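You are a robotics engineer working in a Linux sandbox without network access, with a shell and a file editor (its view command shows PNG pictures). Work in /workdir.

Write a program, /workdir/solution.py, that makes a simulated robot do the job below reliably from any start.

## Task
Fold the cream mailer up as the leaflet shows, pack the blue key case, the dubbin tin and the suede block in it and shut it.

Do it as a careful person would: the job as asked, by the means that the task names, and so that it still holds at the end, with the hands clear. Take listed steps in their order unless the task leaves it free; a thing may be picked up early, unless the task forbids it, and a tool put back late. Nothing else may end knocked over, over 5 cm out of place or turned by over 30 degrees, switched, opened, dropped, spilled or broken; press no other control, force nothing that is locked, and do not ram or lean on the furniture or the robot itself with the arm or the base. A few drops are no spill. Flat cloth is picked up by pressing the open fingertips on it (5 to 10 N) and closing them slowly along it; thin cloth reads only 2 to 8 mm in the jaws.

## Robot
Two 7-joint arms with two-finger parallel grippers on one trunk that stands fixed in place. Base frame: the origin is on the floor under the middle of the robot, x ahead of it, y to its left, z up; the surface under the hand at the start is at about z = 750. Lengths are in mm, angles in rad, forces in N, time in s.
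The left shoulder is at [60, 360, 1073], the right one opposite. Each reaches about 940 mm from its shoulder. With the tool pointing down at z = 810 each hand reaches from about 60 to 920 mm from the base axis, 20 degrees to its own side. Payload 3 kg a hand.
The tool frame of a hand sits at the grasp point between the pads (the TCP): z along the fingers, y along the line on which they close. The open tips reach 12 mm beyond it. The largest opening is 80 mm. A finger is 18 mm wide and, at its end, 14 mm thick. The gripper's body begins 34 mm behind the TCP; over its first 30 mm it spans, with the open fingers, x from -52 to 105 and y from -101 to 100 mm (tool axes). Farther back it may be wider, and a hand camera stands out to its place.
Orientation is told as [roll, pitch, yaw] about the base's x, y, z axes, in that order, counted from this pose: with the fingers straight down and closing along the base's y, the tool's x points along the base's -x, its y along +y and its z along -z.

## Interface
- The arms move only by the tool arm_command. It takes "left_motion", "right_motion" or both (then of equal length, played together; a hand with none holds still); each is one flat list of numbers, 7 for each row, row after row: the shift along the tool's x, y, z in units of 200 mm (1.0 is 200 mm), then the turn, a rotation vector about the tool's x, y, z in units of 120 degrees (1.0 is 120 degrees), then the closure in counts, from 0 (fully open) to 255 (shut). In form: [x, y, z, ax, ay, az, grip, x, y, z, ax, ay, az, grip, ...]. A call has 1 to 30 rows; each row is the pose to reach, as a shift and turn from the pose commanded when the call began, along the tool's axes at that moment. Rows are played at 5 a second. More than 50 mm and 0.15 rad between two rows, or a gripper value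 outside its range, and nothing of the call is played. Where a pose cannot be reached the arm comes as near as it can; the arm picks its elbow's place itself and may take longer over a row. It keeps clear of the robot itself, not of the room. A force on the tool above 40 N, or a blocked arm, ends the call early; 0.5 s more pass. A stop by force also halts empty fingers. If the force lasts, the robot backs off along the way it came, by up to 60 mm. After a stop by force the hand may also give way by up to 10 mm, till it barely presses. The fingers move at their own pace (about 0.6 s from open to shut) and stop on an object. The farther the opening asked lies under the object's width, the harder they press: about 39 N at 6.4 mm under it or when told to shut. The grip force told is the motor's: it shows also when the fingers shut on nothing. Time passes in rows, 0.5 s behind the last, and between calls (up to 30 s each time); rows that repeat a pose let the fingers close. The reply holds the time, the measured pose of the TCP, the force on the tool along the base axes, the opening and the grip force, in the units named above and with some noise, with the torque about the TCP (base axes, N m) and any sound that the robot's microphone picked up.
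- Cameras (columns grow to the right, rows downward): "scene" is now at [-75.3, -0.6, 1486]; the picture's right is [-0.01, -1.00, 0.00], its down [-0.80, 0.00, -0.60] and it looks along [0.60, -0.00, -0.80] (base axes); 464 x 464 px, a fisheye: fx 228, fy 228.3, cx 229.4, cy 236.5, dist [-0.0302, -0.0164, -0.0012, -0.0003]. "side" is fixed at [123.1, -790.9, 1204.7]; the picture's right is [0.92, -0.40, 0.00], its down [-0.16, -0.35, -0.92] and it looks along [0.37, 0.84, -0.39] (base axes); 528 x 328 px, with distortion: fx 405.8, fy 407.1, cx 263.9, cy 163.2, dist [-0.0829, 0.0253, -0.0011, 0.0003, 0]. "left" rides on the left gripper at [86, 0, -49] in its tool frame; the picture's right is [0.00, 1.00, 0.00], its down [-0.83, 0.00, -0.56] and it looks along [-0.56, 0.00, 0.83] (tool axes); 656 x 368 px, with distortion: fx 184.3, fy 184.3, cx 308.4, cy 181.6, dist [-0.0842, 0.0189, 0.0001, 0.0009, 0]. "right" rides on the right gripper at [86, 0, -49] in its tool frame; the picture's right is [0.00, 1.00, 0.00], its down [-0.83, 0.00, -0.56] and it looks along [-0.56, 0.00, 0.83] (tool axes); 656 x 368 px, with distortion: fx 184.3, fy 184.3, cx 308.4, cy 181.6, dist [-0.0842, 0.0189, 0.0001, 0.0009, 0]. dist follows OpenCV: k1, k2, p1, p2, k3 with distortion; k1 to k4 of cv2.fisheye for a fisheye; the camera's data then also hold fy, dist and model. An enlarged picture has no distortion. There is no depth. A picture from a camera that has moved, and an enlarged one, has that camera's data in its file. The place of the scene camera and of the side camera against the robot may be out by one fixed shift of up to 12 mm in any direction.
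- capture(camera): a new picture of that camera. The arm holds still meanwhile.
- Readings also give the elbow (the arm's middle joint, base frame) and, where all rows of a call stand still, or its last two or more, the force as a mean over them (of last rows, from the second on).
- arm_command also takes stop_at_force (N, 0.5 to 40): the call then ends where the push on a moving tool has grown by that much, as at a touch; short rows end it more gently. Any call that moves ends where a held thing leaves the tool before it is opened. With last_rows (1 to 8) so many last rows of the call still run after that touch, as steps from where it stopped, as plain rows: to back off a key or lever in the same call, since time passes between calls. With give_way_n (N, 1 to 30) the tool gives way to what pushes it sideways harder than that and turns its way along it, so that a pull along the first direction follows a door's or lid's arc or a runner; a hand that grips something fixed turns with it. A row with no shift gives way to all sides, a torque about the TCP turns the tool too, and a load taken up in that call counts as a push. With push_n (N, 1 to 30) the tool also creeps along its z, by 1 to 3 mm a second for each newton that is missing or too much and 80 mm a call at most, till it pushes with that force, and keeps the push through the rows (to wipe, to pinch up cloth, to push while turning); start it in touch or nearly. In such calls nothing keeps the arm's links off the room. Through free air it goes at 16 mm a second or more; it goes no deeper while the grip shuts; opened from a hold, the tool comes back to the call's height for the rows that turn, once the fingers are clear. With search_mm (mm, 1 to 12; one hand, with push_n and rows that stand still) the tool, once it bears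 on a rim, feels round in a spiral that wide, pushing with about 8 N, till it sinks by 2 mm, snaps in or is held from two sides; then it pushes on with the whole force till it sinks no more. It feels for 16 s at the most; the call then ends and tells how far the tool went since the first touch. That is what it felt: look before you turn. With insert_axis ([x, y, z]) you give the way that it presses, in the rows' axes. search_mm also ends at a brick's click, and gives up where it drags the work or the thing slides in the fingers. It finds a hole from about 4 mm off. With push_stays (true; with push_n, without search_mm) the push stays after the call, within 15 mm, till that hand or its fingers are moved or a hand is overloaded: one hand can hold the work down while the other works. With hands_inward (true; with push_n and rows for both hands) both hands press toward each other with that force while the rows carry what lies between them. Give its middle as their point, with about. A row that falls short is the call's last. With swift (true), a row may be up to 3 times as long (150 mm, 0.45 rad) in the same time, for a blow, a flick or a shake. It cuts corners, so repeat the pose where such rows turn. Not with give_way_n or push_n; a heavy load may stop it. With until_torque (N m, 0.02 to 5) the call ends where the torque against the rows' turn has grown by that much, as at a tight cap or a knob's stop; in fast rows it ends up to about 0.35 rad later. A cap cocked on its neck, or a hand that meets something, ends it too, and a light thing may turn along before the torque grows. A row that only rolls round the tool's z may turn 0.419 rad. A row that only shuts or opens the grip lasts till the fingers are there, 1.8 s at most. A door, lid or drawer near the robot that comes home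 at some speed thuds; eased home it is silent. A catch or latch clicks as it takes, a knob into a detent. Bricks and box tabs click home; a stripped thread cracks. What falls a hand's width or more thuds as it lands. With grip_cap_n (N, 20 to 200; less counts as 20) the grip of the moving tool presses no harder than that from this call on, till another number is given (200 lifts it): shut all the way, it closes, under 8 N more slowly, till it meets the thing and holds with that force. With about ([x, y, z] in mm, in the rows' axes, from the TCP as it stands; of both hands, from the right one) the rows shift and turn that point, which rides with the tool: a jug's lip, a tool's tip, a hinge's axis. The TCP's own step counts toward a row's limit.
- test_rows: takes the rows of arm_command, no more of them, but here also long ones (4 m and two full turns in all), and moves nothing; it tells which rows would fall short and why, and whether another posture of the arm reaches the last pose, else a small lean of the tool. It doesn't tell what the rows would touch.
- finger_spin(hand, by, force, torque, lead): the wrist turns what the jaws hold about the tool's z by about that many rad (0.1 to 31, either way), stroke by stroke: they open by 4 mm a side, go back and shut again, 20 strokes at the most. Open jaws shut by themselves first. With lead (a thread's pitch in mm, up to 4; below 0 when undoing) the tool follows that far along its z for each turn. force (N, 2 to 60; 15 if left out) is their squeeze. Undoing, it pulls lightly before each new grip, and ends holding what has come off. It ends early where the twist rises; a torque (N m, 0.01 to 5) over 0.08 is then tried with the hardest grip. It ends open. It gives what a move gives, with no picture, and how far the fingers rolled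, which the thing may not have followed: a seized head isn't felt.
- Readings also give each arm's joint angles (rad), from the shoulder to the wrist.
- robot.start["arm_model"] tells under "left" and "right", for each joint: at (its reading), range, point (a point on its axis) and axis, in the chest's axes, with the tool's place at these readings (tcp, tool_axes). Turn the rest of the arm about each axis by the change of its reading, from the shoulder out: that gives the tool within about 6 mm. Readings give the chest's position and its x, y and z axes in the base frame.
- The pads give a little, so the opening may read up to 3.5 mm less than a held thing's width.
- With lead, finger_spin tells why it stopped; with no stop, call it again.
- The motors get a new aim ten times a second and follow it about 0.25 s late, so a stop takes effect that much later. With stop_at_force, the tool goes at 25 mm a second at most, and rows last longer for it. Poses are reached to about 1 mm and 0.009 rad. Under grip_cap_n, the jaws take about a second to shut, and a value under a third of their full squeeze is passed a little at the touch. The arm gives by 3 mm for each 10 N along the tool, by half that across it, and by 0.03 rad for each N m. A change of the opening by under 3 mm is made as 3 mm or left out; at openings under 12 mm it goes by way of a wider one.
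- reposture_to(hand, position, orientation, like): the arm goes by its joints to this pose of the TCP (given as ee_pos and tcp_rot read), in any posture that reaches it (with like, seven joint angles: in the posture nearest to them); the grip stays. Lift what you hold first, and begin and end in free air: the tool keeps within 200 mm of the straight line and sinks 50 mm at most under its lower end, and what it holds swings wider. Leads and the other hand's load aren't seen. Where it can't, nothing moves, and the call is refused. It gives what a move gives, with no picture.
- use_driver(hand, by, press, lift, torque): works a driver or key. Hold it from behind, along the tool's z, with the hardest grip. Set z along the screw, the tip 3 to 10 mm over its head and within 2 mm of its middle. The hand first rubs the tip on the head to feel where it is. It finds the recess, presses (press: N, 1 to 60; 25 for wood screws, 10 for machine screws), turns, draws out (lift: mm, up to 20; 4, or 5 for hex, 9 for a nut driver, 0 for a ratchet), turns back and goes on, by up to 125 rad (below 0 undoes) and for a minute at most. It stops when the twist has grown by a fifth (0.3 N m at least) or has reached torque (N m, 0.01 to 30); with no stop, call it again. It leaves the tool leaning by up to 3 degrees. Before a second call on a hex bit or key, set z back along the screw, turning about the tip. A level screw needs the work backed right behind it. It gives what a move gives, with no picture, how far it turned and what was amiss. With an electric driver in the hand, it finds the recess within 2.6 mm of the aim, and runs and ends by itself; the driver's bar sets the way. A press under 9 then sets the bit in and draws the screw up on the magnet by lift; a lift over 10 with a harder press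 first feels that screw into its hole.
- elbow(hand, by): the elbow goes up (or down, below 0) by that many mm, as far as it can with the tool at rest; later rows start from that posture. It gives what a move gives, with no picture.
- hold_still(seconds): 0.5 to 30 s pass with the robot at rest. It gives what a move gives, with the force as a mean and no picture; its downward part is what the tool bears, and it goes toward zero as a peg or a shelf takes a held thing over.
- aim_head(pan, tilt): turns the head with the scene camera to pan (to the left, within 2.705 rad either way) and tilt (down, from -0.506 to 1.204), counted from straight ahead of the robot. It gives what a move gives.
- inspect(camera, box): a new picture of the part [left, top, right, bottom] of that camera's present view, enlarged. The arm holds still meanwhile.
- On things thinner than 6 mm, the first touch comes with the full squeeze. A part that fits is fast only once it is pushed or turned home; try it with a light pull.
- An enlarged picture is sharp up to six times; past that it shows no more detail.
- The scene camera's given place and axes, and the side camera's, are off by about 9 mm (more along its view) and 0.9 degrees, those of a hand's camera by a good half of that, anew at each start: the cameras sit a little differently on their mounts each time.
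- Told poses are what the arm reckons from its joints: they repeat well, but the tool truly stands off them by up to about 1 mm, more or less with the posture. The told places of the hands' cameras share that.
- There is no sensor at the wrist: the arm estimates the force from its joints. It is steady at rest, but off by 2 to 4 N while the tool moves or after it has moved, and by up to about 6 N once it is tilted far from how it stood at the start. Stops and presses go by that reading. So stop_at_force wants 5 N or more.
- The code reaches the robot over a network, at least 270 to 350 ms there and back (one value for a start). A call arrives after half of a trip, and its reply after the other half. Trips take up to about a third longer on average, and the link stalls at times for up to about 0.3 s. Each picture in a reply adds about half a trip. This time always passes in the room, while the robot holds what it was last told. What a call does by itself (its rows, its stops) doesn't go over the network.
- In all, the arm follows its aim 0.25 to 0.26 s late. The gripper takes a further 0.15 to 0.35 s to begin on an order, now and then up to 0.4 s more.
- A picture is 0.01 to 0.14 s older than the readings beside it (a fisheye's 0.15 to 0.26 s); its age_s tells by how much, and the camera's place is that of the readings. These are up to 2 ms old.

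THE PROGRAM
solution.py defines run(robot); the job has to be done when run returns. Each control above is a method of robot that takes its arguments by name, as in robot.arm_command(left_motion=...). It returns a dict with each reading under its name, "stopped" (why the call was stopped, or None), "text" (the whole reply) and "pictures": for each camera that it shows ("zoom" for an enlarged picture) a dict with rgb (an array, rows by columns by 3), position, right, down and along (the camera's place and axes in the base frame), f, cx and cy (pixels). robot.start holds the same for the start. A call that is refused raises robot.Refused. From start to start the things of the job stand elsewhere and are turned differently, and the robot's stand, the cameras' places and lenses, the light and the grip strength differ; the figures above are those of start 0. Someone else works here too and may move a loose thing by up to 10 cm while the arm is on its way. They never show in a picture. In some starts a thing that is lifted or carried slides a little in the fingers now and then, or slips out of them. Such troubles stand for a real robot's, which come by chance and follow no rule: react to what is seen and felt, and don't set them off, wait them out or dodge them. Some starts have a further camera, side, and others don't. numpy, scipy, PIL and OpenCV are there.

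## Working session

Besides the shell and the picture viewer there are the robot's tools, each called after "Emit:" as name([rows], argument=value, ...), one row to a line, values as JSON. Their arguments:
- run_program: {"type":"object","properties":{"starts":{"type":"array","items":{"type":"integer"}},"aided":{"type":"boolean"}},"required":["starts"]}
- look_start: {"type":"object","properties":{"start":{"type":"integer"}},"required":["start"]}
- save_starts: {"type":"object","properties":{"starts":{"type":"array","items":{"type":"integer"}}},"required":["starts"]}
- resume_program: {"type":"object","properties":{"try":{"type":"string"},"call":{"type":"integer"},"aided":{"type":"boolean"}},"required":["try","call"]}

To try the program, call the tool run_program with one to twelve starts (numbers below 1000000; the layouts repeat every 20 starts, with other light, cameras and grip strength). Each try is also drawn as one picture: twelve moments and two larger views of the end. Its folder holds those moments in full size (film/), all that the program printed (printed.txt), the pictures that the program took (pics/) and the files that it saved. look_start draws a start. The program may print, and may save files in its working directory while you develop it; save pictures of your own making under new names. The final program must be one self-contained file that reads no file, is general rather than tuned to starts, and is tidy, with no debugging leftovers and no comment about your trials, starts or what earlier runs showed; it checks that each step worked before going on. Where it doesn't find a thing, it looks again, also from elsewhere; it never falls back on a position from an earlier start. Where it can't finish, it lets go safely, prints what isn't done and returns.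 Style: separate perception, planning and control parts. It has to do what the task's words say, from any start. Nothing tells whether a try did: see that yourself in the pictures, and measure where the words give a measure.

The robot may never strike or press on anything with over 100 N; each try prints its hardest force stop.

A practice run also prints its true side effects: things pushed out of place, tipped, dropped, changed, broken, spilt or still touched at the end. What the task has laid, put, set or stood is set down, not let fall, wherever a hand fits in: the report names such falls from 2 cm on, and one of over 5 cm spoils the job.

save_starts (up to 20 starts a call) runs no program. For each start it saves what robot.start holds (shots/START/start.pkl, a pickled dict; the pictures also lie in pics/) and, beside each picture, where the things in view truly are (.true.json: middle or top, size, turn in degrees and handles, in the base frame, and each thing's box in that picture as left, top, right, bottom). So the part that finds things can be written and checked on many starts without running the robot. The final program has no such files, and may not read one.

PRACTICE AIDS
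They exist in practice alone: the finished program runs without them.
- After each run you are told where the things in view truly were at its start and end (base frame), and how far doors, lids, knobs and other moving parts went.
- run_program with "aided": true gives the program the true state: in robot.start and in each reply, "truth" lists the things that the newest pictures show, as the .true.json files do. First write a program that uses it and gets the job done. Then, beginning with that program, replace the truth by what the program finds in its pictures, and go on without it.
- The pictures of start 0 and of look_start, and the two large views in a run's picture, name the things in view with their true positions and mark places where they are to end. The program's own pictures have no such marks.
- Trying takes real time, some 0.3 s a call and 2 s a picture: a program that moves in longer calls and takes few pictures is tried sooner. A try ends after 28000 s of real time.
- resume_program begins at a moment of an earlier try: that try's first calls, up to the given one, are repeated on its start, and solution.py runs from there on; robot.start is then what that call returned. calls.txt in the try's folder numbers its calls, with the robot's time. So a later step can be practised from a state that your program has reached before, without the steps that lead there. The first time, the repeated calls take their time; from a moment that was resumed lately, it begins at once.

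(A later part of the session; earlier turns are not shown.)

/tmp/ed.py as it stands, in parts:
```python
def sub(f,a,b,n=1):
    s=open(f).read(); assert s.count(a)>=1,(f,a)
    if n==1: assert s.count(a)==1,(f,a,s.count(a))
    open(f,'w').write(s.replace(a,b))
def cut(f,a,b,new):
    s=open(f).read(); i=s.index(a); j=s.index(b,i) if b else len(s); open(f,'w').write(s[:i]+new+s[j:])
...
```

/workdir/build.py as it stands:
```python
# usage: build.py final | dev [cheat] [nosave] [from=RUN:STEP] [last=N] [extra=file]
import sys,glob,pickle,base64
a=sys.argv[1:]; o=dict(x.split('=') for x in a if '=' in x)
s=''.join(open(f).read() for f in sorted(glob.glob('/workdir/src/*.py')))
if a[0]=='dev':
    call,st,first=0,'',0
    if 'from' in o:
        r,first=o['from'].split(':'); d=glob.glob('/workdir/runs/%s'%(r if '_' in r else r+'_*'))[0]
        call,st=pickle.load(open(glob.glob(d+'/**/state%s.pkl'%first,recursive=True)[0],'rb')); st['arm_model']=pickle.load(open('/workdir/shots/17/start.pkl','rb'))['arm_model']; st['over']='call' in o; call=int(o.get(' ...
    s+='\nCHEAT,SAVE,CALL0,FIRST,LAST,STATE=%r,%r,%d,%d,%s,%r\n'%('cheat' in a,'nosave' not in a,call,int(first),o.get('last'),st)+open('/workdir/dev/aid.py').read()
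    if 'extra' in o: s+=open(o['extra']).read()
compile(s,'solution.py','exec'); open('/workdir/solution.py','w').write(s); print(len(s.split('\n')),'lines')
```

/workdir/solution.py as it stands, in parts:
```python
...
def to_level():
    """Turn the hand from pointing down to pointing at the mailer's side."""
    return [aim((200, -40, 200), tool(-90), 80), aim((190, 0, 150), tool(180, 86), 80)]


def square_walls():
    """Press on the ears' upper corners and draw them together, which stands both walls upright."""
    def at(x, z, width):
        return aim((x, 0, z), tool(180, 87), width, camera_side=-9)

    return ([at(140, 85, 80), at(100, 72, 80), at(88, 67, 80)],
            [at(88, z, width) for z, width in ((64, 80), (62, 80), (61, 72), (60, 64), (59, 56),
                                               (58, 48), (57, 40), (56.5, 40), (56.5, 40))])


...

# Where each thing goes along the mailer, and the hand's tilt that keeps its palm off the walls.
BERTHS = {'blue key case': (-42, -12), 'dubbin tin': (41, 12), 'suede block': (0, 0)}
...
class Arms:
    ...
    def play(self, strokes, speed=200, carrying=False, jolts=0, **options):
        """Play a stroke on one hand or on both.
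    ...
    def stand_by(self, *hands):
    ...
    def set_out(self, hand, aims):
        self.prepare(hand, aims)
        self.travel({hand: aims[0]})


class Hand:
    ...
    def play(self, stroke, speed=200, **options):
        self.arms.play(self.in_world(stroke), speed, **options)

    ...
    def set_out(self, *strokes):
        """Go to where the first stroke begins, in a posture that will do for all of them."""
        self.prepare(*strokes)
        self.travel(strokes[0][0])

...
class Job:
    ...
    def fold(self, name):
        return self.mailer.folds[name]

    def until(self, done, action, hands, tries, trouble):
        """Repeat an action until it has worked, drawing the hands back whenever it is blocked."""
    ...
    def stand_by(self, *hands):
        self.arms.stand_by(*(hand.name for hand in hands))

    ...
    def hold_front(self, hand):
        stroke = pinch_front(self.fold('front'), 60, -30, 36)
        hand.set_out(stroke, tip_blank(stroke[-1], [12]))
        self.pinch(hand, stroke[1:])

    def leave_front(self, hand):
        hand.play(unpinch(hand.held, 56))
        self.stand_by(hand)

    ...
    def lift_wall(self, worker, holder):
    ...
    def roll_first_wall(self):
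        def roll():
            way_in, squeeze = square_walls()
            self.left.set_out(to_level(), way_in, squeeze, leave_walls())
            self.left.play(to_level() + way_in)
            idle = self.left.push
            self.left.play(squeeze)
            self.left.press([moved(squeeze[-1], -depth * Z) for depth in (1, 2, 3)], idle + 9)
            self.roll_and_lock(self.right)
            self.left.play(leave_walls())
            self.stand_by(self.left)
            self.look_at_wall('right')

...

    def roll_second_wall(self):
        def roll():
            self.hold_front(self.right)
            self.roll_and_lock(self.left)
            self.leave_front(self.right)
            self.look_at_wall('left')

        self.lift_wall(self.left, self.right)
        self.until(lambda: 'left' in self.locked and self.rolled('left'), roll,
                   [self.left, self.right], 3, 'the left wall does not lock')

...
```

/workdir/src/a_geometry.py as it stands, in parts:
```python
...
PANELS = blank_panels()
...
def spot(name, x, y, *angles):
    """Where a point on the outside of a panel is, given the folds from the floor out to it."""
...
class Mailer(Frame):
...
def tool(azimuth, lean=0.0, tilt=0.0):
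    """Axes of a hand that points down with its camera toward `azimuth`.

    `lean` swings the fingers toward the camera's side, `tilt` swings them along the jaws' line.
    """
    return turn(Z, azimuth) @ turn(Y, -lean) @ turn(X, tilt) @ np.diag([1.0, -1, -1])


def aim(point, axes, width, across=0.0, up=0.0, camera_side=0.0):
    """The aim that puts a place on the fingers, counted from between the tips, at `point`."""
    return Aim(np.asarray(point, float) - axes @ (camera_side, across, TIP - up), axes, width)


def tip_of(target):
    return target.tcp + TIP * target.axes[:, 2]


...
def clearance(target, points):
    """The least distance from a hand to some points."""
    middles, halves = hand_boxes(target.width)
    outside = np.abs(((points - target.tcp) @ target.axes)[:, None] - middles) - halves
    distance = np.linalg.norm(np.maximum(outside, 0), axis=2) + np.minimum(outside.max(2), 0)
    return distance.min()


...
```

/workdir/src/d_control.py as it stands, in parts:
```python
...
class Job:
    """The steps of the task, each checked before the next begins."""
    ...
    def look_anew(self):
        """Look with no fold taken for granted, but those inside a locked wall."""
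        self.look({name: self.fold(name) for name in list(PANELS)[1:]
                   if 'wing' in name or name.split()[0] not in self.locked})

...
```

```bash
cd /workdir && for f in runs/06[0-2]_start*/log.txt runs/05[3-9]_start*/log.txt; do n=$(grep -n "STEP 5" $f | head -1 | cut -d: -f1); m=$(grep -n "STEP 6" $f | head -1| cut -d: -f1); k=$(grep -n "STEP 7" $f | head -1| cut -d: -f1); [ -z "$n" -o -z "$m" ] && continue; a=$(sed -n "$n,${m}p" $f); b=$(sed -n "$m,${k:-\$}p" $f); echo "$(basename $(dirname $f)) sq[$(echo "$a" | grep ' roll:' | sed -n 3p | grep -o -E 'L\([^)]*\)|B=[0-9]+|F=[0-9]+' | tr '\n' ' ')] lock=$(echo "$a" | grep -c ' lock:') st=$(echo "$a" | grep -c '!!') short=$(echo "$a" | grep -c 'fall short') end[$(echo "$a" | grep ' roll:' | tail -1 | grep -o -E 'l[bf]=[0-9]+' | tr '\n' ' ')] L:lock=$(echo "$b" | grep -c ' lock:') st=$(echo "$b" | grep -c '!!') g=$(echo "$a" | grep hold_front | sed -n 2p | grep -o ' g[0-9]*')"; done
```

```text
062_start80 sq[L(-87.6 0.4 68.6) B=85 F=86 ] lock=5 st=0 short=0 end[lb=79 lf=85 ] L:lock=5 st=0 g= g23
062_start81 sq[L(-87.6 1.3 68.4) B=86 F=87 ] lock=5 st=0 short=0 end[lb=79 lf=85 ] L:lock=5 st=0 g= g29
062_start82 sq[L(-87.7 1.1 68.4) B=85 F=87 ] lock=6 st=0 short=5 end[lb=78 lf=87 ] L:lock=6 st=0 g= g42
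062_start83 sq[L(-89.0 -0.1 68.1) B=86 F=87 ] lock=6 st=0 short=0 end[lb=79 lf=86 ] L:lock=6 st=0 g= g25
062_start84 sq[L(-87.6 0.4 67.8) B=84 F=86 ] lock=6 st=0 short=0 end[lb=78 lf=86 ] L:lock=6 st=0 g= g42
062_start85 sq[L(-87.5 1.1 67.8) B=85 F=83 ] lock=5 st=0 short=0 end[lb=78 lf=86 ] L:lock=5 st=0 g= g34
062_start86 sq[L(-88.3 0.2 68.5) B=85 F=87 ] lock=6 st=0 short=5 end[lb=79 lf=86 ] L:lock=5 st=0 g= g39
062_start87 sq[L(-87.9 0.0 68.8) B=85 F=86 ] lock=5 st=1 short=0 end[lb=76 lf=84 ] L:lock=6 st=0 g= g28
062_start94 sq[L(-88.2 0.4 68.9) B=84 F=86 ] lock=6 st=0 short=0 end[lb=79 lf=85 ] L:lock=6 st=0 g= g33
062_start96 sq[L(-87.3 0.6 68.1) B=86 F=87 ] lock=5 st=1 short=5 end[lb=78 lf=86 ] L:lock=6 st=0 g= g31
062_start97 sq[L(-87.8 0.2 68.2) B=86 F=83 ] lock=6 st=0 short=0 end[lb=76 lf=85 ] L:lock=6 st=0 g= g29
062_start99 sq[L(-86.9 1.1 68.8) B=83 F=80 ] lock=17 st=2 short=5 end[lb=74 lf=85 ] L:lock=23 st=2 g= g40
053_start41 sq[L(-88.2 0.7 68.3) B=86 F=87 ] lock=3 st=0 short=5 end[lb=79 lf=86 ] L:lock=3 st=0 g= g25
053_start42 sq[L(-87.0 1.1 68.4) B=83 F=85 ] lock=5 st=0 short=5 end[lb=78 lf=83 ] L:lock=5 st=0 g= g23
053_start43 sq[L(-87.7 0.5 67.9) B=83 F=81 ] lock=7 st=1 short=0 end[lb=78 lf=84 ] L:lock=4 st=1 g= g37
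053_start44 sq[L(-88.6 2.1 67.9) B=86 F=87 ] lock=4 st=0 short=0 end[lb=79 lf=87 ] L:lock=4 st=0 g= g25
053_start45 sq[L(-87.3 0.3 67.5) B=81 F=80 ] lock=10 st=1 short=1 end[lb=73 lf=83 ] L:lock=3 st=0 g= g23
053_start46 sq[L(-87.5 -0.1 67.9) B=89 F=90 ] lock=4 st=0 short=2 end[lb=79 lf=85 ] L:lock=3 st=0 g= g33
053_start47 sq[L(-87.4 0.4 68.7) B=85 F=86 ] lock=3 st=0 short=1 end[lb=79 lf=86 ] L:lock=6 st=0 g= g42
053_start48 sq[L(-87.7 0.8 67.9) B=87 F=89 ] lock=4 st=0 short=0 end[lb=77 lf=83 ] L:lock=4 st=0 g= g25
053_start49 sq[L(-88.2 -0.4 68.8) B=85 F=86 ] lock=5 st=0 short=0 end[lb=79 lf=87 ] L:lock=1 st=33 g= g20
053_start54 sq[L(-88.0 0.2 68.3) B=85 F=87 ] lock=4 st=0 short=5 end[lb=78 lf=85 ] L:lock=3 st=0 g= g23
053_start59 sq[L(-87.9 0.7 68.7) B=84 F=86 ] lock=4 st=0 short=0 end[lb=78 lf=85 ] L:lock=3 st=0 g= g42
057_start60 sq[L(-87.3 0.0 68.5) B=85 F=85 ] lock=6 st=0 short=0 end[lb=78 lf=86 ] L:lock=6 st=0 g= g32
057_start68 sq[L(-87.2 1.2 68.3) B=85 F=84 ] lock=6 st=0 short=1 end[lb=73 lf=85 ] L:lock=7 st=0 g= g33
057_start69 sq[L(-87.7 0.5 68.5) B=85 F=86 ] lock=6 st=0 short=5 end[lb=79 lf=85 ] L:lock=5 st=0 g= g29
057_start70 sq[L(-87.8 1.3 68.6) B=84 F=87 ] lock=6 st=0 short=0 end[lb=79 lf=86 ] L:lock=5 st=0 g= g25
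057_start71 sq[L(-87.5 0.6 68.4) B=84 F=85 ] lock=5 st=0 short=5 end[lb=76 lf=87 ] L:lock=6 st=0 g= g36
057_start72 sq[L(-86.9 0.7 67.9) B=86 F=87 ] lock=6 st=0 short=1 end[lb=79 lf=85 ] L:lock=6 st=0 g= g23
057_start73 sq[L(-87.8 0.1 68.0) B=73 F=85 ] lock=12 st=2 short=10 end[lb=70 lf=82 ] L:lock=6 st=1 g= g28
057_start75 sq[L(-87.5 -0.1 68.4) B=84 F=86 ] lock=6 st=0 short=2 end[lb=78 lf=86 ] L:lock=7 st=0 g= g23
057_start78 sq[L(-87.5 -0.7 68.3) B=84 F=81 ] lock=16 st=1 short=5 end[lb=74 lf=85 ] L:lock=6 st=0 g= g43
```

```bash
cd /workdir && grep -n "PANELS" -B32 src/a_geometry.py | sed -n 1,50p; grep -n "^def aim" -A22 src/*.py | cut -d- -f3-; grep -n "^def tool" -A12 src/*.py | cut -d- -f3-; for r in 062_start80 062_start99 057_start73 057_start78 053_start45 053_start46 062_start97; do f=runs/$r/log.txt;  n=$(grep -n "STEP 5" $f | head -1 | cut -d: -f1); echo $r; sed -n "$n,\$p" $f | grep -E ' roll:| look' | sed -n 2,7p | grep -v 'L(-199\|L(-200\|L(-201\|L(-198'| cut -c1-150; done
```

```text
57-
58-# A panel of the flat blank. The mailer's frame has its origin under the middle of the floor,
59-# x toward the right wall and y toward the lid. `outward` points from the crease into the panel.
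60-Panel = namedtuple('Panel', 'parent crease outward outline')
61-
62-
63-def blank_panels():
64-    ear = [(90, 59.8), (136.8, 59.8), (142.3, 64.5), (142.3, 99.3), (116.5, 113.9), (90, 115.7)]
65-    wing = [(82, 120), (90, 121.8), (98.3, 124.9), (107, 131), (115.6, 139.7), (123.8, 150.8),
66-            (133.9, 165.3), (133.9, 202.2), (82, 221)]
67-    tuck = [(-77.5, 227), (77.5, 227), (77.5, 260), (72, 275.4), (56, 282), (-56, 282),
68-            (-72, 275.4), (-77.5, 260)]
69-    inner = [(161, -54), (220.4, -51), (220.4, 51), (161, 54)]
70-    panels = {
71-        'floor': Panel(None, None, None, rectangle(-93.2, 93.2, -56.5, 56.5)),
72-        'front': Panel('floor', (0, -56.5), (0, -1), rectangle(-90, 90, -117.4, -56.5)),
73-        'back': Panel('floor', (0, 56.5), (0, 1), rectangle(-90, 90, 56.5, 117.3)),
74-        'lid': Panel('back', (0, 117.3), (0, 1), rectangle(-82, 82, 117.3, 227)),
75-        'tuck': Panel('lid', (0, 227), (0, 1), tuck)}
76-    for side, sign in SIDE.items():
77-        for name, parent, crease, outline in (
78-                ('front ear', 'front', 90, [(x, -y) for x, y in ear]),
79-                ('back ear', 'back', 90, ear),
80-                ('wing', 'lid', 82, wing),
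81-                ('outer', 'floor', 93.2, rectangle(93.2, 154.2, -58, 58)),
82-                ('top', f'{side} outer', 154.2, rectangle(154.2, 161, -54, 54)),
83-                ('inner', f'{side} top', 161, inner)):
84-            panels[f'{side} {name}'] = Panel(parent, (sign * crease, 0), (sign, 0),
85-                                             [(sign * x, y) for x, y in outline])
86-    return panels
87-
88-
89:PANELS = blank_panels()
90:FLAT_OUTLINE = np.array([(x, y, 0) for panel in PANELS.values() for x, y in panel.outline])
91-BLANK_MIDDLE = np.array([0, 70.0, 0])
92-
93-
94-def hinge(name, angle):
95-    """The 4 x 4 motion of a panel against its parent."""
96:    panel = PANELS[name]
97-    motion = np.eye(4)
98-    if panel.parent and angle:
99-        pivot = np.array([*panel.crease, BOARD / 2])
100-        motion[:3, :3] = turn((panel.outward[1], -panel.outward[0], 0), angle)
101-        motion[:3, 3] = pivot - motion[:3, :3] @ pivot
102-    return motion
103-
104-
105-def spot(name, x, y, *angles):
106-    """Where a point on the outside of a panel is, given the folds from the floor out to it."""
src/a_geometry.py:169:def aim(point, axes, width, across=0.0, up=0.0, camera_side=0.0):
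    """The aim that puts a place on the fingers, counted from between the tips, at `point`."""
    return Aim(np.asarray(point, float) - axes @ (camera_side, across, TIP - up), axes, width)


def tip_of(target):
    return target.tcp + TIP * target.axes[:, 2]


def moved(target, by):
    return target._replace(tcp=target.tcp + by)


def drawn_back(target, by):
    return moved(target, -by * target.axes[:, 2])


def jaws(target, width):
    return target._replace(width=width)


def swung(target, pivot, axis, angle):
    rotation = turn(axis, angle)
src/a_geometry.py:161:def tool(azimuth, lean=0.0, tilt=0.0):
    """Axes of a hand that points down with its camera toward `azimuth`.

    `lean` swings the fingers toward the camera's side, `tilt` swings them along the jaws' line.
    """
    return turn(Z, azimuth) @ turn(Y, -lean) @ turn(X, tilt) @ np.diag([1.0, -1, -1])


def aim(point, axes, width, across=0.0, up=0.0, camera_side=0.0):
    """The aim that puts a place on the fingers, counted from between the tips, at `point`."""
    return Aim(np.asarray(point, float) - axes @ (camera_side, across, TIP - up), axes, width)


062_start80
   look 3s s0.64 at (456.4 1.0 -89.9) err (0.1 0.4 0.1) B=70 F=78 T=23 lb=79 lf=87 rO=40 rT=2 rb=78 rf=86
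#263 523s roll:2141 L(-87.7 -0.3 75.8)(0 0 -1) w80.1 | (-0 -0 1) y-0 t0 B=69 F=79 T=25 lb=79 lf=85 rf=85 
#264 525s roll:2143 L(-87.6 0.4 68.6)(-1 -1 10) w39.6 | (-0 -0 1) y-0 t0 B=85 F=86 T=25 lb=79 lf=85 rf=85 
   look 5s s0.62 at (456.3 1.7 -89.5) err (0.4 0.6 -0.5) B=88 F=86 T=23 lb=79 lf=87 rI=82[-6] rO=89 rT=96[+6] rb=90 rf=91
062_start99
   look 2s s0.63 at (494.9 3.0 -89.5) err (0.1 -0.6 0.5) B=69 F=79 T=28 lI=5[+5] lT=-4[-4] lb=78 lf=87 rO=41 rb=79 rf=87
#489 1008s roll:2141 L(-87.3 0.8 76.7)(-7 2 2) w80.0 | (-0 0 1) y-0 t0 B=69 F=79 T=28 lb=79 lf=86 rf=86 
#490 1010s roll:2143 L(-86.9 1.1 68.8)(-9 0 9) w39.6 | (-0 0 1) y1 t0 B=83 F=80 T=28 lb=79 lf=86 rf=86 
#491 1012s roll:2144 L(-86.8 1.3 68.6)(-9 -0 12) w39.5 | (-0 0 1) y1 t0 B=83 F=80 T=28 lb=79 lf=86 rf=86 
057_start73
   look 4s s0.60 at (490.1 41.0 -89.3) err (-0.2 -1.7 -0.3) B=59 F=82 T=27 lI=1 lb=78 lf=88 rO=41 rT=2 rW=3[+3] rb=76 rf=88
#327 685s roll:2123 L(-87.8 -0.8 76.1)(1 -1 -1) w79.8 | (0 1 1) y0 t0 B=59 F=82 L=1 T=29 lb=77 lf=87 rf=86 
#328 688s roll:2125 L(-87.8 0.1 68.0)(1 -1 8) w39.0 | (1 -0 1) y0 t0 B=73 F=85 T=29 lb=76 lf=87 rf=86 
#329 689s roll:2126 L(-87.8 0.1 68.0)(1 -1 9) w39.0 | (1 -0 1) y0 t0 B=73 F=85 T=29 lb=76 lf=87 rf=86 
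   look 8s s0.60 at (491.0 38.3 -88.5) err (0.6 -0.4 0.5) B=68 F=81 T=26[-3] lb=72 lf=86 rI=53[-13] rO=48 rT=44[+14] rb=79 rf=84
057_start78
   look 2s s0.63 at (496.7 41.9 -88.9) err (-0.4 0.9 0.1) B=71 F=78 T=28 lb=79 lf=86 rI=2 rO=39 rT=2 rb=77 rf=88
#436 873s roll:2123 L(-87.4 -0.8 76.4)(-1 -8 2) w79.9 | (1 -1 1) y-0 t0 B=70 F=79 T=29 lb=79 lf=85 rf=86 
#437 876s roll:2125 L(-87.5 -0.7 68.3)(-1 -8 12) w39.4 | (1 -2 1) y-0 t0 B=84 F=81 T=29 lb=79 lf=85 rf=86 
   look 4s s0.58 at (496.6 43.3 -88.4) err (-0.6 0.6 0.6) B=87 F=86 T=28 lb=79[+4] lf=86 rI=87 rO=89 rT=91[+2] rb=91 rf=91
053_start45
   look 5s s0.58 at (487.9 0.6 -89.9) err (0.5 0.4 0.1) B=71 F=79 L=-1 T=24 lb=79 lf=88 rI=4[+3] rO=40 rb=77 rf=87
#288 618s roll:2088 L(-87.1 -0.0 76.8)(1 -0 1) w79.9 | (-0 -1 1) y-0 t0 B=70 F=80 T=23 lb=80 lf=87 rf=86 
#289 621s roll:2090 L(-87.3 0.3 67.5)(1 -0 7) w39.8 | (-0 -1 1) y1 t0 B=81 F=80 T=23 lb=80 lf=87 rf=86 
#290 622s roll:2091 L(-87.3 0.4 67.4)(0 -1 8) w39.8 | (-0 -1 1) y1 t0 B=81 F=81 T=23 lb=80 lf=87 rf=86 
#291 624s roll:2091 L(-87.2 0.7 67.2)(0 -1 10) w39.4 | (-0 -1 1) y1 t0 B=80 F=81 T=23 lb=80 lf=87 rf=86 
053_start46
   look 5s s0.53 at (487.6 40.3 -89.7) err (-0.4 -0.7 -0.7) B=72 F=82 T=71[+6] lW=4[+4] lb=80 lf=87 rO=40 rT=2 rW=6[+6] rb=80 rf=87
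#311 663s roll:2088 L(-87.6 -0.2 75.4)(-2 -0 0) w80.2 | (0 0 1) y1 t0 B=72 F=83 T=64 lb=79 lf=85 rf=87 
#312 666s roll:2090 L(-87.5 -0.1 67.9)(-5 -1 11) w39.5 | (0 0 1) y1 t0 B=89 F=90 T=64 lb=80 lf=86 rf=87 
   look 8s s0.49 at (487.7 41.8 -89.2) err (-0.8 -0.6 -0.2) B=89 F=88 T=71[+17] lW=4[+4] lb=80 lf=87 rI=86 rO=88 rT=89 rW=6[+6] rb=90 rf=90
062_start97
   look 3s s0.62 at (460.0 1.2 -90.3) err (-0.1 -0.0 -0.3) B=70 F=78 T=28 lb=80 lf=87 rO=40 rT=2 rb=78 rf=85
#277 575s roll:2141 L(-87.6 -0.4 76.0)(-2 1 -4) w80.0 | (0 0 1) y0 t0 B=69 F=79 T=28 lb=79 lf=85 rf=85 
#278 578s roll:2143 L(-87.8 0.2 68.2)(-2 -0 7) w39.1 | (0 -1 1) y0 t0 B=86 F=83 T=28 lb=79 lf=85 rf=85 
   look 5s s0.62 at (458.8 2.9 -89.7) err (0.2 0.3 0.3) B=88 F=86 T=28 lb=80[+3] lf=87 rI=82 rO=89 rT=96[+6] rb=89 rf=91
```

```bash
cd /workdir && cat > /tmp/x1.py <<'E'

def _steps(self):
    def peek():
        self.look_anew()
    return [('peek', peek)]*12
Job.steps=_steps
E
python3 build.py dev from=069_start247:6 call=433 last=7 extra=/tmp/x1.py
```

```text
resume 069_start247 call 433
2491 lines
```

Emit:
resume_program(try="068_start247", call=433, aided=true)

```text
start 247: the program ran to its end; ended at 930 s after 16 calls; force stops 7, the hardest at 46 N; side effects: none; picture: runs/070_start247/film.png
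truly, at the start (base frame, mm): cream mailer middle [464.0, -6.0, 751.0], turned -105.0 degrees; blue key case middle [643.0, 181.0, 758.0], turned 70.0 degrees; cream mailer inside top [468.0, -7.0, 753.0], turned -105.0 degrees; dubbin tin middle [640.0, -297.0, 758.0], turned -144.0 degrees; suede block middle [524.0, -262.0, 758.0], turned -22.0 degrees; cream mailer right inner wall middle [415.0, -191.0, 751.0], turned to 0.0 degrees (shut 90.0, open 0.0); cream mailer right back ear middle [517.0, -140.0, 751.0], turned to 0.0 degrees (shut 90.0, open 0.0); cream mailer right wall top middle [424.0, -159.0, 751.0], turned to 0.0 degrees (shut 90.0, open 0.0); cream mailer right lid wing middle [605.0, -152.0, 751.0], turned to 0.0 degrees (shut 90.0, open 0.0); cream mailer right outer wall middle [432.0, -126.0, 751.0], turned to -0.0 degrees (shut 90.0, open 0.0); cream mailer left wall top middle [505.0, 146.0, 751.0], turned to 0.0 degrees (shut 90.0, open 0.0); cream mailer left inner wall middle [514.0, 178.0, 751.0], turned to 0.0 degrees (shut 90.0, open 0.0); cream mailer left outer wall middle [497.0, 113.0, 751.0], turned to -0.0 degrees (shut 90.0, open 0.0); cream mailer left front ear middle [411.0, 127.0, 751.0], turned to -0.0 degrees (shut 90.0, open 0.0); cream mailer left back ear middle [577.0, 82.0, 751.0], turned to 0.0 degrees (shut 90.0, open 0.0); cream mailer right front ear middle [352.0, -95.0, 751.0], turned to -0.0 degrees (shut 90.0, open 0.0)
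truly, at the end (base frame, mm): cream mailer middle [494.0, -5.0, 751.0], turned -88.0 degrees; blue key case middle [645.0, 279.0, 758.0], turned -180.0 degrees; cream mailer inside top [498.0, -5.0, 753.0], turned -88.0 degrees; dubbin tin middle [640.0, -297.0, 758.0], turned -144.0 degrees; suede block middle [526.0, -281.0, 758.0], turned -1.0 degrees; cream mailer right lid wing middle [559.0, -107.0, 868.0], turned to 0.1 degrees (shut 90.0, open 0.0); cream mailer left lid wing middle [553.0, 102.0, 868.0], turned to 0.2 degrees (shut 90.0, open 0.0); cream mailer tuck flap middle [547.0, -3.0, 946.0], turned to 29.9 degrees (shut 90.0, open 0.0); cream mailer right wall top middle [496.0, -95.0, 813.0], turned to 88.9 degrees (shut 90.0, open 0.0); cream mailer left inner wall middle [488.0, 186.0, 752.0], turned to -0.0 degrees (shut 90.0, open 0.0); cream mailer lid middle [556.0, -3.0, 867.0], turned to -0.5 degrees (shut 90.0, open 0.0); cream mailer right outer wall middle [496.0, -98.0, 782.0], turned to 89.5 degrees (shut 90.0, open 0.0); cream mailer right front ear middle [463.0, -96.0, 782.0], turned to 89.5 degrees (shut 90.0, open 0.0); cream mailer right inner wall middle [496.0, -91.0, 783.0], turned to 90.4 degrees (shut 90.0, open 0.0); cream mailer left back ear middle [526.0, 98.0, 782.0], turned to 62.7 degrees (shut 90.0, open 0.0); cream mailer left front ear middle [456.0, 94.0, 782.0], turned to 67.9 degrees (shut 90.0, open 0.0)
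truly, parts that move: cream mailer right inner wall turns from 90 (shut) to 0 (open) degrees: 0 at the start, 0 to 120.9 on the way, 90.4 at the end; cream mailer right back ear turns from 90 (shut) to 0 (open) degrees: 0 at the start, -17.2 to 148.9 on the way, 89.5 at the end; cream mailer right wall top turns from 90 (shut) to 0 (open) degrees: 0 at the start, -0.1 to 90.1 on the way, 88.9 at the end; cream mailer right lid wing turns from 90 (shut) to 0 (open) degrees: 0 at the start, 0 to 0.2 on the way, 0.1 at the end; cream mailer right outer wall turns from 90 (shut) to 0 (open) degrees: -0 at the start, -0 to 92 on the way, 89.5 at the end; cream mailer left wall top turns from 90 (shut) to 0 (open) degrees: 0 at the start, -0.2 to 0 on the way, -0.1 at the end; cream mailer left inner wall turns from 90 (shut) to 0 (open) degrees: 0 at the start, 0 to 0.2 on the way, -0 at the end; cream mailer left outer wall turns from 90 (shut) to 0 (open) degrees: -0 at the start, -0 to 11.6 on the way, 0.5 at the end
OK 928 s, real 18 s
```

```bash
cd /workdir; cut -c1-220 runs/070_start247/log.txt; for f in runs/06[2]_start*/log.txt runs/05[37]_start*/log.txt; do m=$(grep -n "STEP 6" $f | head -1| cut -d: -f1); [ -z "$m" ] && continue; sed -n "$((m-1))p" $f | grep -o -E ' l[bf]=[0-9]+(\[[-+0-9]*\])?' | tr '\n' ' '; echo -n '|'; done
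```

```text
#435 910s stand_by:1612 R(300.1 -18.4 388.2)(2 1 -1) w80.0 | (9 -1 1) y1 t0 T=29 lb=62 lf=67 rI=90 rO=89 rT=88 rf=89 
   look 6s s0.60 at (493.2 -4.7 -88.0) err (-0.3 -0.2 -0.0) B=87 F=86 T=29 lb=63 lf=68 rI=85[-4] rO=89 rT=91[+3] rb=90 rf=91
   blue key case by scene(2) at (642 279 0) err (-3.0 -0.3 0.5) z 8.0 tilt 0 local (-278 162)
   dubbin tin by scene(2) at (640 -297 -2) err (0.5 0.0 -38.0) z 8.0 tilt 0 local (297 137)
   suede block by scene(2) at (526 -281 -0) err (-0.5 0.1 0.5) z 8.0 tilt 0 local (277 23)
== STEP 6 peek (call 445)
   look 11s s0.59 at (493.2 -5.0 -88.0) err (0.0 -0.1 -0.0) B=87 F=86 T=29 lI=1 lb=63 lf=68 rI=85[-4] rO=89 rT=91[+3] rb=90 rf=91
 lb=79  lf=87 | lb=79  lf=86 | lb=79  lf=89 | lb=79  lf=86 | lb=79  lf=87 | lb=80  lf=87 | lb=79  lf=86 | lb=79[+3]  lf=87[+3] | lb=79  lf=87 | lb=78  lf=87 | lb=80[+3]  lf=87 | lb=78[+4]  lf=87 | lb=78  lf=87 | lb=78  lf=86[+2] | lb=78  lf=85 | lb=79  lf=87 | lb=79[+6]  lf=88 | lb=80  lf=87 | lb=78  lf=86 | lb=78  lf=85 | lb=80  lf=89 | lb=78  lf=86 | lb=78  lf=87 | lb=79  lf=87 | lb=79[+5]  lf=87 | lb=79  lf=87 | lb=79  lf=87 | lb=78  lf=88 | lb=78  lf=86 | lb=72[+2]  lf=86[+4] | lb=78  lf=86 | lb=79[+4]  lf=86 |
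```

```bash
cd /workdir && grep -n "def hand_\|HAND_\|BOXES" src/a_geometry.py src/c_planning.py | head; sed -n '/^def mirrored/,/^class Arm/p' src/a_geometry.py | head -90; ls dev
```

```text
src/a_geometry.py:234:def hand_boxes(width):
def mirrored(target):
    mirror = np.diag([-1.0, 1, 1])
    return Aim(mirror @ target.tcp, mirror @ target.axes @ np.diag([1.0, -1, 1]), target.width)


def flipped(target):
    """The same fingers in the same places, with the camera on the other side."""
    return target._replace(axes=target.axes @ np.diag([-1.0, -1, 1]))


def azimuth_of(target):
    return np.degrees(np.arctan2(target.axes[0, 1], -target.axes[1, 1]))


def lean_of(target):
    return np.degrees(np.arcsin(np.clip(target.axes[2, 0], -1, 1)))


def placed(frame, target):
    return Aim(frame.to_world(target.tcp), frame.axes @ target.axes, target.width)


def unplaced(frame, target):
    return Aim(frame.to_local(target.tcp), frame.axes.T @ target.axes, target.width)


def hand_boxes(width):
    """Middles and half sizes of boxes that cover a hand, in its tool frame."""
    boxes = [(-31, 31, -101, 101, -100, -34), (-52, 52, -45, 45, -100, -34),
             (52, 105, -25, 25, -88, -34), (-50, 50, -50, 50, -320, -100)]
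    for sign in (-1, 1):
        for near, far, z0, z1 in ((0, 14, -6, 12), (6, 26, -34, -6)):
            boxes.append((-9, 9, *sorted((sign * (width / 2 + near), sign * (width / 2 + far))),
                          z0, z1))
    boxes = np.array(boxes, float)
    return (boxes[:, ::2] + boxes[:, 1::2]) / 2, (boxes[:, 1::2] - boxes[:, ::2]) / 2


def clearance(target, points):
    """The least distance from a hand to some points."""
    middles, halves = hand_boxes(target.width)
    outside = np.abs(((points - target.tcp) @ target.axes)[:, None] - middles) - halves
    distance = np.linalg.norm(np.maximum(outside, 0), axis=2) + np.minimum(outside.max(2), 0)
    return distance.min()


@dataclass
class Bench:
    """The table and the leaflet that stands on it."""
    front: float        # x of the near edge
    right: float        # y of the side edges
    left: float
    foot: np.ndarray    # the two ends of the leaflet's lower edge, the right one first

    def foot_at(self, y):
        """The x of the leaflet's lower edge, or of its nearer end."""
        return np.interp(y, self.foot[:, 1], self.foot[:, 0])

    def leaflet_gap(self, points):
        """How far some points could go ahead before one of them meets the leaflet's foot."""
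        x, y, _ = points.T
        by_leaflet = (y > self.foot[0, 1] - 40) & (y < self.foot[1, 1] + 40)
        return np.min((self.foot_at(y) - x)[by_leaflet], initial=np.inf)

    def patches(self):
        """Middles of overlapping parts of the table that cover all of it."""
        return [np.array([self.front + x, y, TABLE_Z]) for x in (210, 440)
                for y in np.linspace(self.right + 170, self.left - 170, 3)[[0, 2, 1]]]

    def leaflet_points(self):
        along = self.foot[1] - self.foot[0]
        behind = np.array([along[1], -along[0]]) / np.linalg.norm(along)
        sheet = [(0.21 * z, z) for z in range(0, 291, 15)]
        prop = [(depth, 0) for depth in range(20, 141, 20)]
        return np.array([(*(self.foot[0] + share * along + depth * behind), TABLE_Z + z)
                         for share in np.linspace(0, 1, 36) for depth, z in sheet + prop])


class Arm:
aid.py
calls.py
ds.py
e1.py
e2.py
e3.py
e4.py
e5.py
e6.py
e7.py
e8.py
e9.py
geo.py
ik.py
kin.py
lg.sh
lib.py
mk_things.py
mock.py
ops.py
ops2.py
ops3.py
ops4.py
reach.py
rect.py
show.py
t_cal.py
t_look.py
t_res.py
t_res2.py
t_survey.py
t_thing.py
things.pkl
top.py
x_leaf.py
x_pry.py
x_pry2.py
x_pry3.py
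x_pry4.py
```

```bash
cd /workdir && cat /tmp/ed.py && sed -n '/^def spot/,/^@dataclass/p' src/a_geometry.py | head -20 && cat > /tmp/e.py <<'E'
exec(open('/tmp/ed.py').read())
cut(P,'def square_walls():','# Where each thing goes','''def level(x, y, z, width):
    return aim((x, y, z), tool(180, 87), width, camera_side=-9)


def square_walls(back, front):
    """Press on the ears' upper corners and draw them together, which stands both walls upright."""
    middle = (spot('right back ear', 116.5, 113.9, back, 80)[1]
              + spot('right front ear', 116.5, -113.9, front, 85)[1]) / 2
    return ([level(x, middle, z, 80) for x, z in ((140, 85), (100, 72), (88, 67), (88, 64))],
            [level(88, middle * (1 - share), 62 - 5.5 * share, 80 - 30 * share)
             for share in (0, 0, 0.2, 0.4, 0.6, 0.8, 1, 1)])


def leave_walls():
    return [level(88, 0, 66, 50), level(100, 0, 74, 60), level(150, 0, 90, 80), *to_level()[::-1]]


def press_ears():
    """Push both ears in with the fingertips."""
    way_in = [level(150, 0, 90, 56), level(135, 0, 50, 56)]
    return way_in + [level(x, 0, 50, 56) for x in (110, 100, 92, 86, 86, 86)] + way_in[::-1]


''')
sub(C,'way_in, squeeze = square_walls()',"way_in, squeeze = square_walls(self.fold('back'), self.fold('front'))")
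sub(C,'''    def roll_second_wall(self):
''','''    def clear_ears(self):
        """Ears that stand out over the flat left wall would keep it from rising."""
        def look():
            self.look({ear: self.fold(ear) for ear in ears})

        def press():
            self.hold_front(self.right)
            self.left.set_out(to_level(), press_ears())
            self.left.play(to_level() + press_ears() + to_level()[::-1])
            self.leave_front(self.right)
            self.stand_by(self.left)
            look()

        ears = ('left back ear', 'left front ear')
        look()
        self.until(lambda: self.fold('left outer') > 25 or min(map(self.fold, ears)) > 72, press,
                   [self.left, self.right], 2, 'the left ears stand out')

    def roll_second_wall(self):
''')
sub(C,'''        self.lift_wall(self.left, self.right)
''','''        self.clear_ears()
        self.lift_wall(self.left, self.right)
''')
E
python3 /tmp/e.py && python3 build.py final && python3 - <<'E'
exec(open('/workdir/solution.py').read())
for B,F in((69,79),(59,82),(72,83)):
    a,b=square_walls(B,F); print(B,F,np.round(tip_of(a[-1]),1),[np.round(tip_of(t)[1:],1).tolist() for t in b])
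m=Mailer(0,0,0,{**{n:0 for n in PANELS},'back':87,'front':87,'tuck':30})
pts=[]
for n in ('lid','right wing'):
    o=np.array(PANELS[n].outline,float)
    for p,q in zip(o,np.roll(o,1,0)):
        for s in np.linspace(0,1,12): pts.append(spot(n,*(p*s+q*(1-s)),87,0,*([0] if 'wing' in n else [])))
pts=np.array(pts)
print([round(clearance(t,pts),1) for t in press_ears()])
E
python3 build.py dev from=069_start247:6 call=433 last=7
```

```text
def sub(f,a,b,n=1):
    s=open(f).read(); assert s.count(a)>=1,(f,a)
    if n==1: assert s.count(a)==1,(f,a,s.count(a))
    open(f,'w').write(s.replace(a,b))
def cut(f,a,b,new):
    s=open(f).read(); i=s.index(a); j=s.index(b,i) if b else len(s); open(f,'w').write(s[:i]+new+s[j:])
G,V,P,C=('/workdir/src/'+n for n in('a_geometry.py','b_perception.py','c_planning.py','d_control.py'))
def spot(name, x, y, *angles):
    """Where a point on the outside of a panel is, given the folds from the floor out to it."""
    point = np.array([x, y, 0, 1.0])
    for angle in reversed(angles):
        point = hinge(name, angle) @ point
        name = PANELS[name].parent
    return point[:3]


@dataclass
2390 lines
69 79 [87.5  5.6 73. ] [[5.6, 71.0], [5.6, 71.0], [4.5, 69.9], [3.4, 68.8], [2.3, 67.7], [1.1, 66.6], [0.0, 65.5], [0.0, 65.5]]
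59 82 [87.5 12.7 73. ] [[12.7, 71.0], [12.7, 71.0], [10.2, 69.9], [7.6, 68.8], [5.1, 67.7], [2.5, 66.6], [0.0, 65.5], [0.0, 65.5]]
72 83 [87.5  6.1 73. ] [[6.1, 71.0], [6.1, 71.0], [4.9, 69.9], [3.7, 68.8], [2.4, 67.7], [1.2, 66.6], [0.0, 65.5], [0.0, 65.5]]
[np.float64(26.5), np.float64(32.1), np.float64(20.8), np.float64(14.4), np.float64(10.4), np.float64(6.9), np.float64(6.9), np.float64(6.9), np.float64(32.1), np.float64(26.5)]
resume 069_start247 call 433
2512 lines
```

```bash
cd /workdir && cat > /tmp/e.py <<'E'
exec(open('/tmp/ed.py').read())
cut(P,"    return ([level(x, middle, z, 80) for",'def leave_walls','''    squeeze = [level(88, middle * (1 - share), 62 - 5.5 * share, 80 - 30 * share)
               for share in (0, 0.2, 0.4, 0.6, 0.8, 1, 1)]
    return ([level(x, middle, z, 80) for x, z in ((140, 85), (100, 72), (88, 67))],
            [level(88, middle, 64, 80), *squeeze])


''')
E
python3 /tmp/e.py && python3 build.py dev from=069_start247:6 call=433 last=7
```

```text
resume 069_start247 call 433
2513 lines
```

Emit:
resume_program(try="068_start247", call=433, aided=true)

```text
start 247: the program ran to its end; ended at 1079 s after 81 calls; force stops 0; side effects: none; picture: runs/071_start247/film.png
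truly, at the start (base frame, mm): cream mailer middle [464.0, -6.0, 751.0], turned -105.0 degrees; blue key case middle [643.0, 181.0, 758.0], turned 70.0 degrees; cream mailer inside top [468.0, -7.0, 753.0], turned -105.0 degrees; dubbin tin middle [640.0, -297.0, 758.0], turned -144.0 degrees; suede block middle [524.0, -262.0, 758.0], turned -22.0 degrees; cream mailer right inner wall middle [415.0, -191.0, 751.0], turned to 0.0 degrees (shut 90.0, open 0.0); cream mailer right back ear middle [517.0, -140.0, 751.0], turned to 0.0 degrees (shut 90.0, open 0.0); cream mailer right wall top middle [424.0, -159.0, 751.0], turned to 0.0 degrees (shut 90.0, open 0.0); cream mailer right lid wing middle [605.0, -152.0, 751.0], turned to 0.0 degrees (shut 90.0, open 0.0); cream mailer right outer wall middle [432.0, -126.0, 751.0], turned to -0.0 degrees (shut 90.0, open 0.0); cream mailer left wall top middle [505.0, 146.0, 751.0], turned to 0.0 degrees (shut 90.0, open 0.0); cream mailer left inner wall middle [514.0, 178.0, 751.0], turned to 0.0 degrees (shut 90.0, open 0.0); cream mailer left outer wall middle [497.0, 113.0, 751.0], turned to -0.0 degrees (shut 90.0, open 0.0); cream mailer left front ear middle [411.0, 127.0, 751.0], turned to -0.0 degrees (shut 90.0, open 0.0); cream mailer left back ear middle [577.0, 82.0, 751.0], turned to 0.0 degrees (shut 90.0, open 0.0); cream mailer right front ear middle [352.0, -95.0, 751.0], turned to -0.0 degrees (shut 90.0, open 0.0)
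truly, at the end (base frame, mm): cream mailer middle [492.0, -6.0, 751.0], turned -87.0 degrees; blue key case middle [645.0, 279.0, 758.0], turned -180.0 degrees; cream mailer inside top [496.0, -6.0, 753.0], turned -87.0 degrees; dubbin tin middle [640.0, -297.0, 758.0], turned -144.0 degrees; suede block middle [526.0, -281.0, 758.0], turned -1.0 degrees; cream mailer right lid wing middle [555.0, -108.0, 868.0], turned to 0.1 degrees (shut 90.0, open 0.0); cream mailer left lid wing middle [545.0, 101.0, 868.0], turned to 0.2 degrees (shut 90.0, open 0.0); cream mailer tuck flap middle [538.0, -4.0, 946.0], turned to 29.8 degrees (shut 90.0, open 0.0); cream mailer right wall top middle [496.0, -96.0, 813.0], turned to 88.5 degrees (shut 90.0, open 0.0); cream mailer left wall top middle [488.0, 84.0, 813.0], turned to 89.2 degrees (shut 90.0, open 0.0); cream mailer lid middle [550.0, -4.0, 867.0], turned to -0.2 degrees (shut 90.0, open 0.0); cream mailer right outer wall middle [496.0, -100.0, 782.0], turned to 89.5 degrees (shut 90.0, open 0.0); cream mailer right inner wall middle [496.0, -93.0, 783.0], turned to 90.9 degrees (shut 90.0, open 0.0); cream mailer left outer wall middle [488.0, 87.0, 782.0], turned to 89.5 degrees (shut 90.0, open 0.0); cream mailer left inner wall middle [488.0, 80.0, 783.0], turned to 90.1 degrees (shut 90.0, open 0.0); cream mailer left back ear middle [520.0, 85.0, 781.0], turned to 89.5 degrees (shut 90.0, open 0.0)
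truly, parts that move: cream mailer right inner wall turns from 90 (shut) to 0 (open) degrees: 0 at the start, 0 to 90.9 on the way, 90.9 at the end; cream mailer right back ear turns from 90 (shut) to 0 (open) degrees: 0 at the start, 0 to 89.5 on the way, 89.5 at the end; cream mailer right wall top turns from 90 (shut) to 0 (open) degrees: 0 at the start, 0 to 88.9 on the way, 88.5 at the end; cream mailer right lid wing turns from 90 (shut) to 0 (open) degrees: 0 at the start, 0 to 0.1 on the way, 0.1 at the end; cream mailer right outer wall turns from 90 (shut) to 0 (open) degrees: -0 at the start, -0 to 89.6 on the way, 89.5 at the end; cream mailer left wall top turns from 90 (shut) to 0 (open) degrees: 0 at the start, -0.1 to 90.3 on the way, 89.2 at the end; cream mailer left inner wall turns from 90 (shut) to 0 (open) degrees: 0 at the start, 0 to 109.5 on the way, 90.1 at the end; cream mailer left outer wall turns from 90 (shut) to 0 (open) degrees: -0 at the start, -0 to 90.4 on the way, 89.5 at the end
OK 1077 s, real 406 s
```

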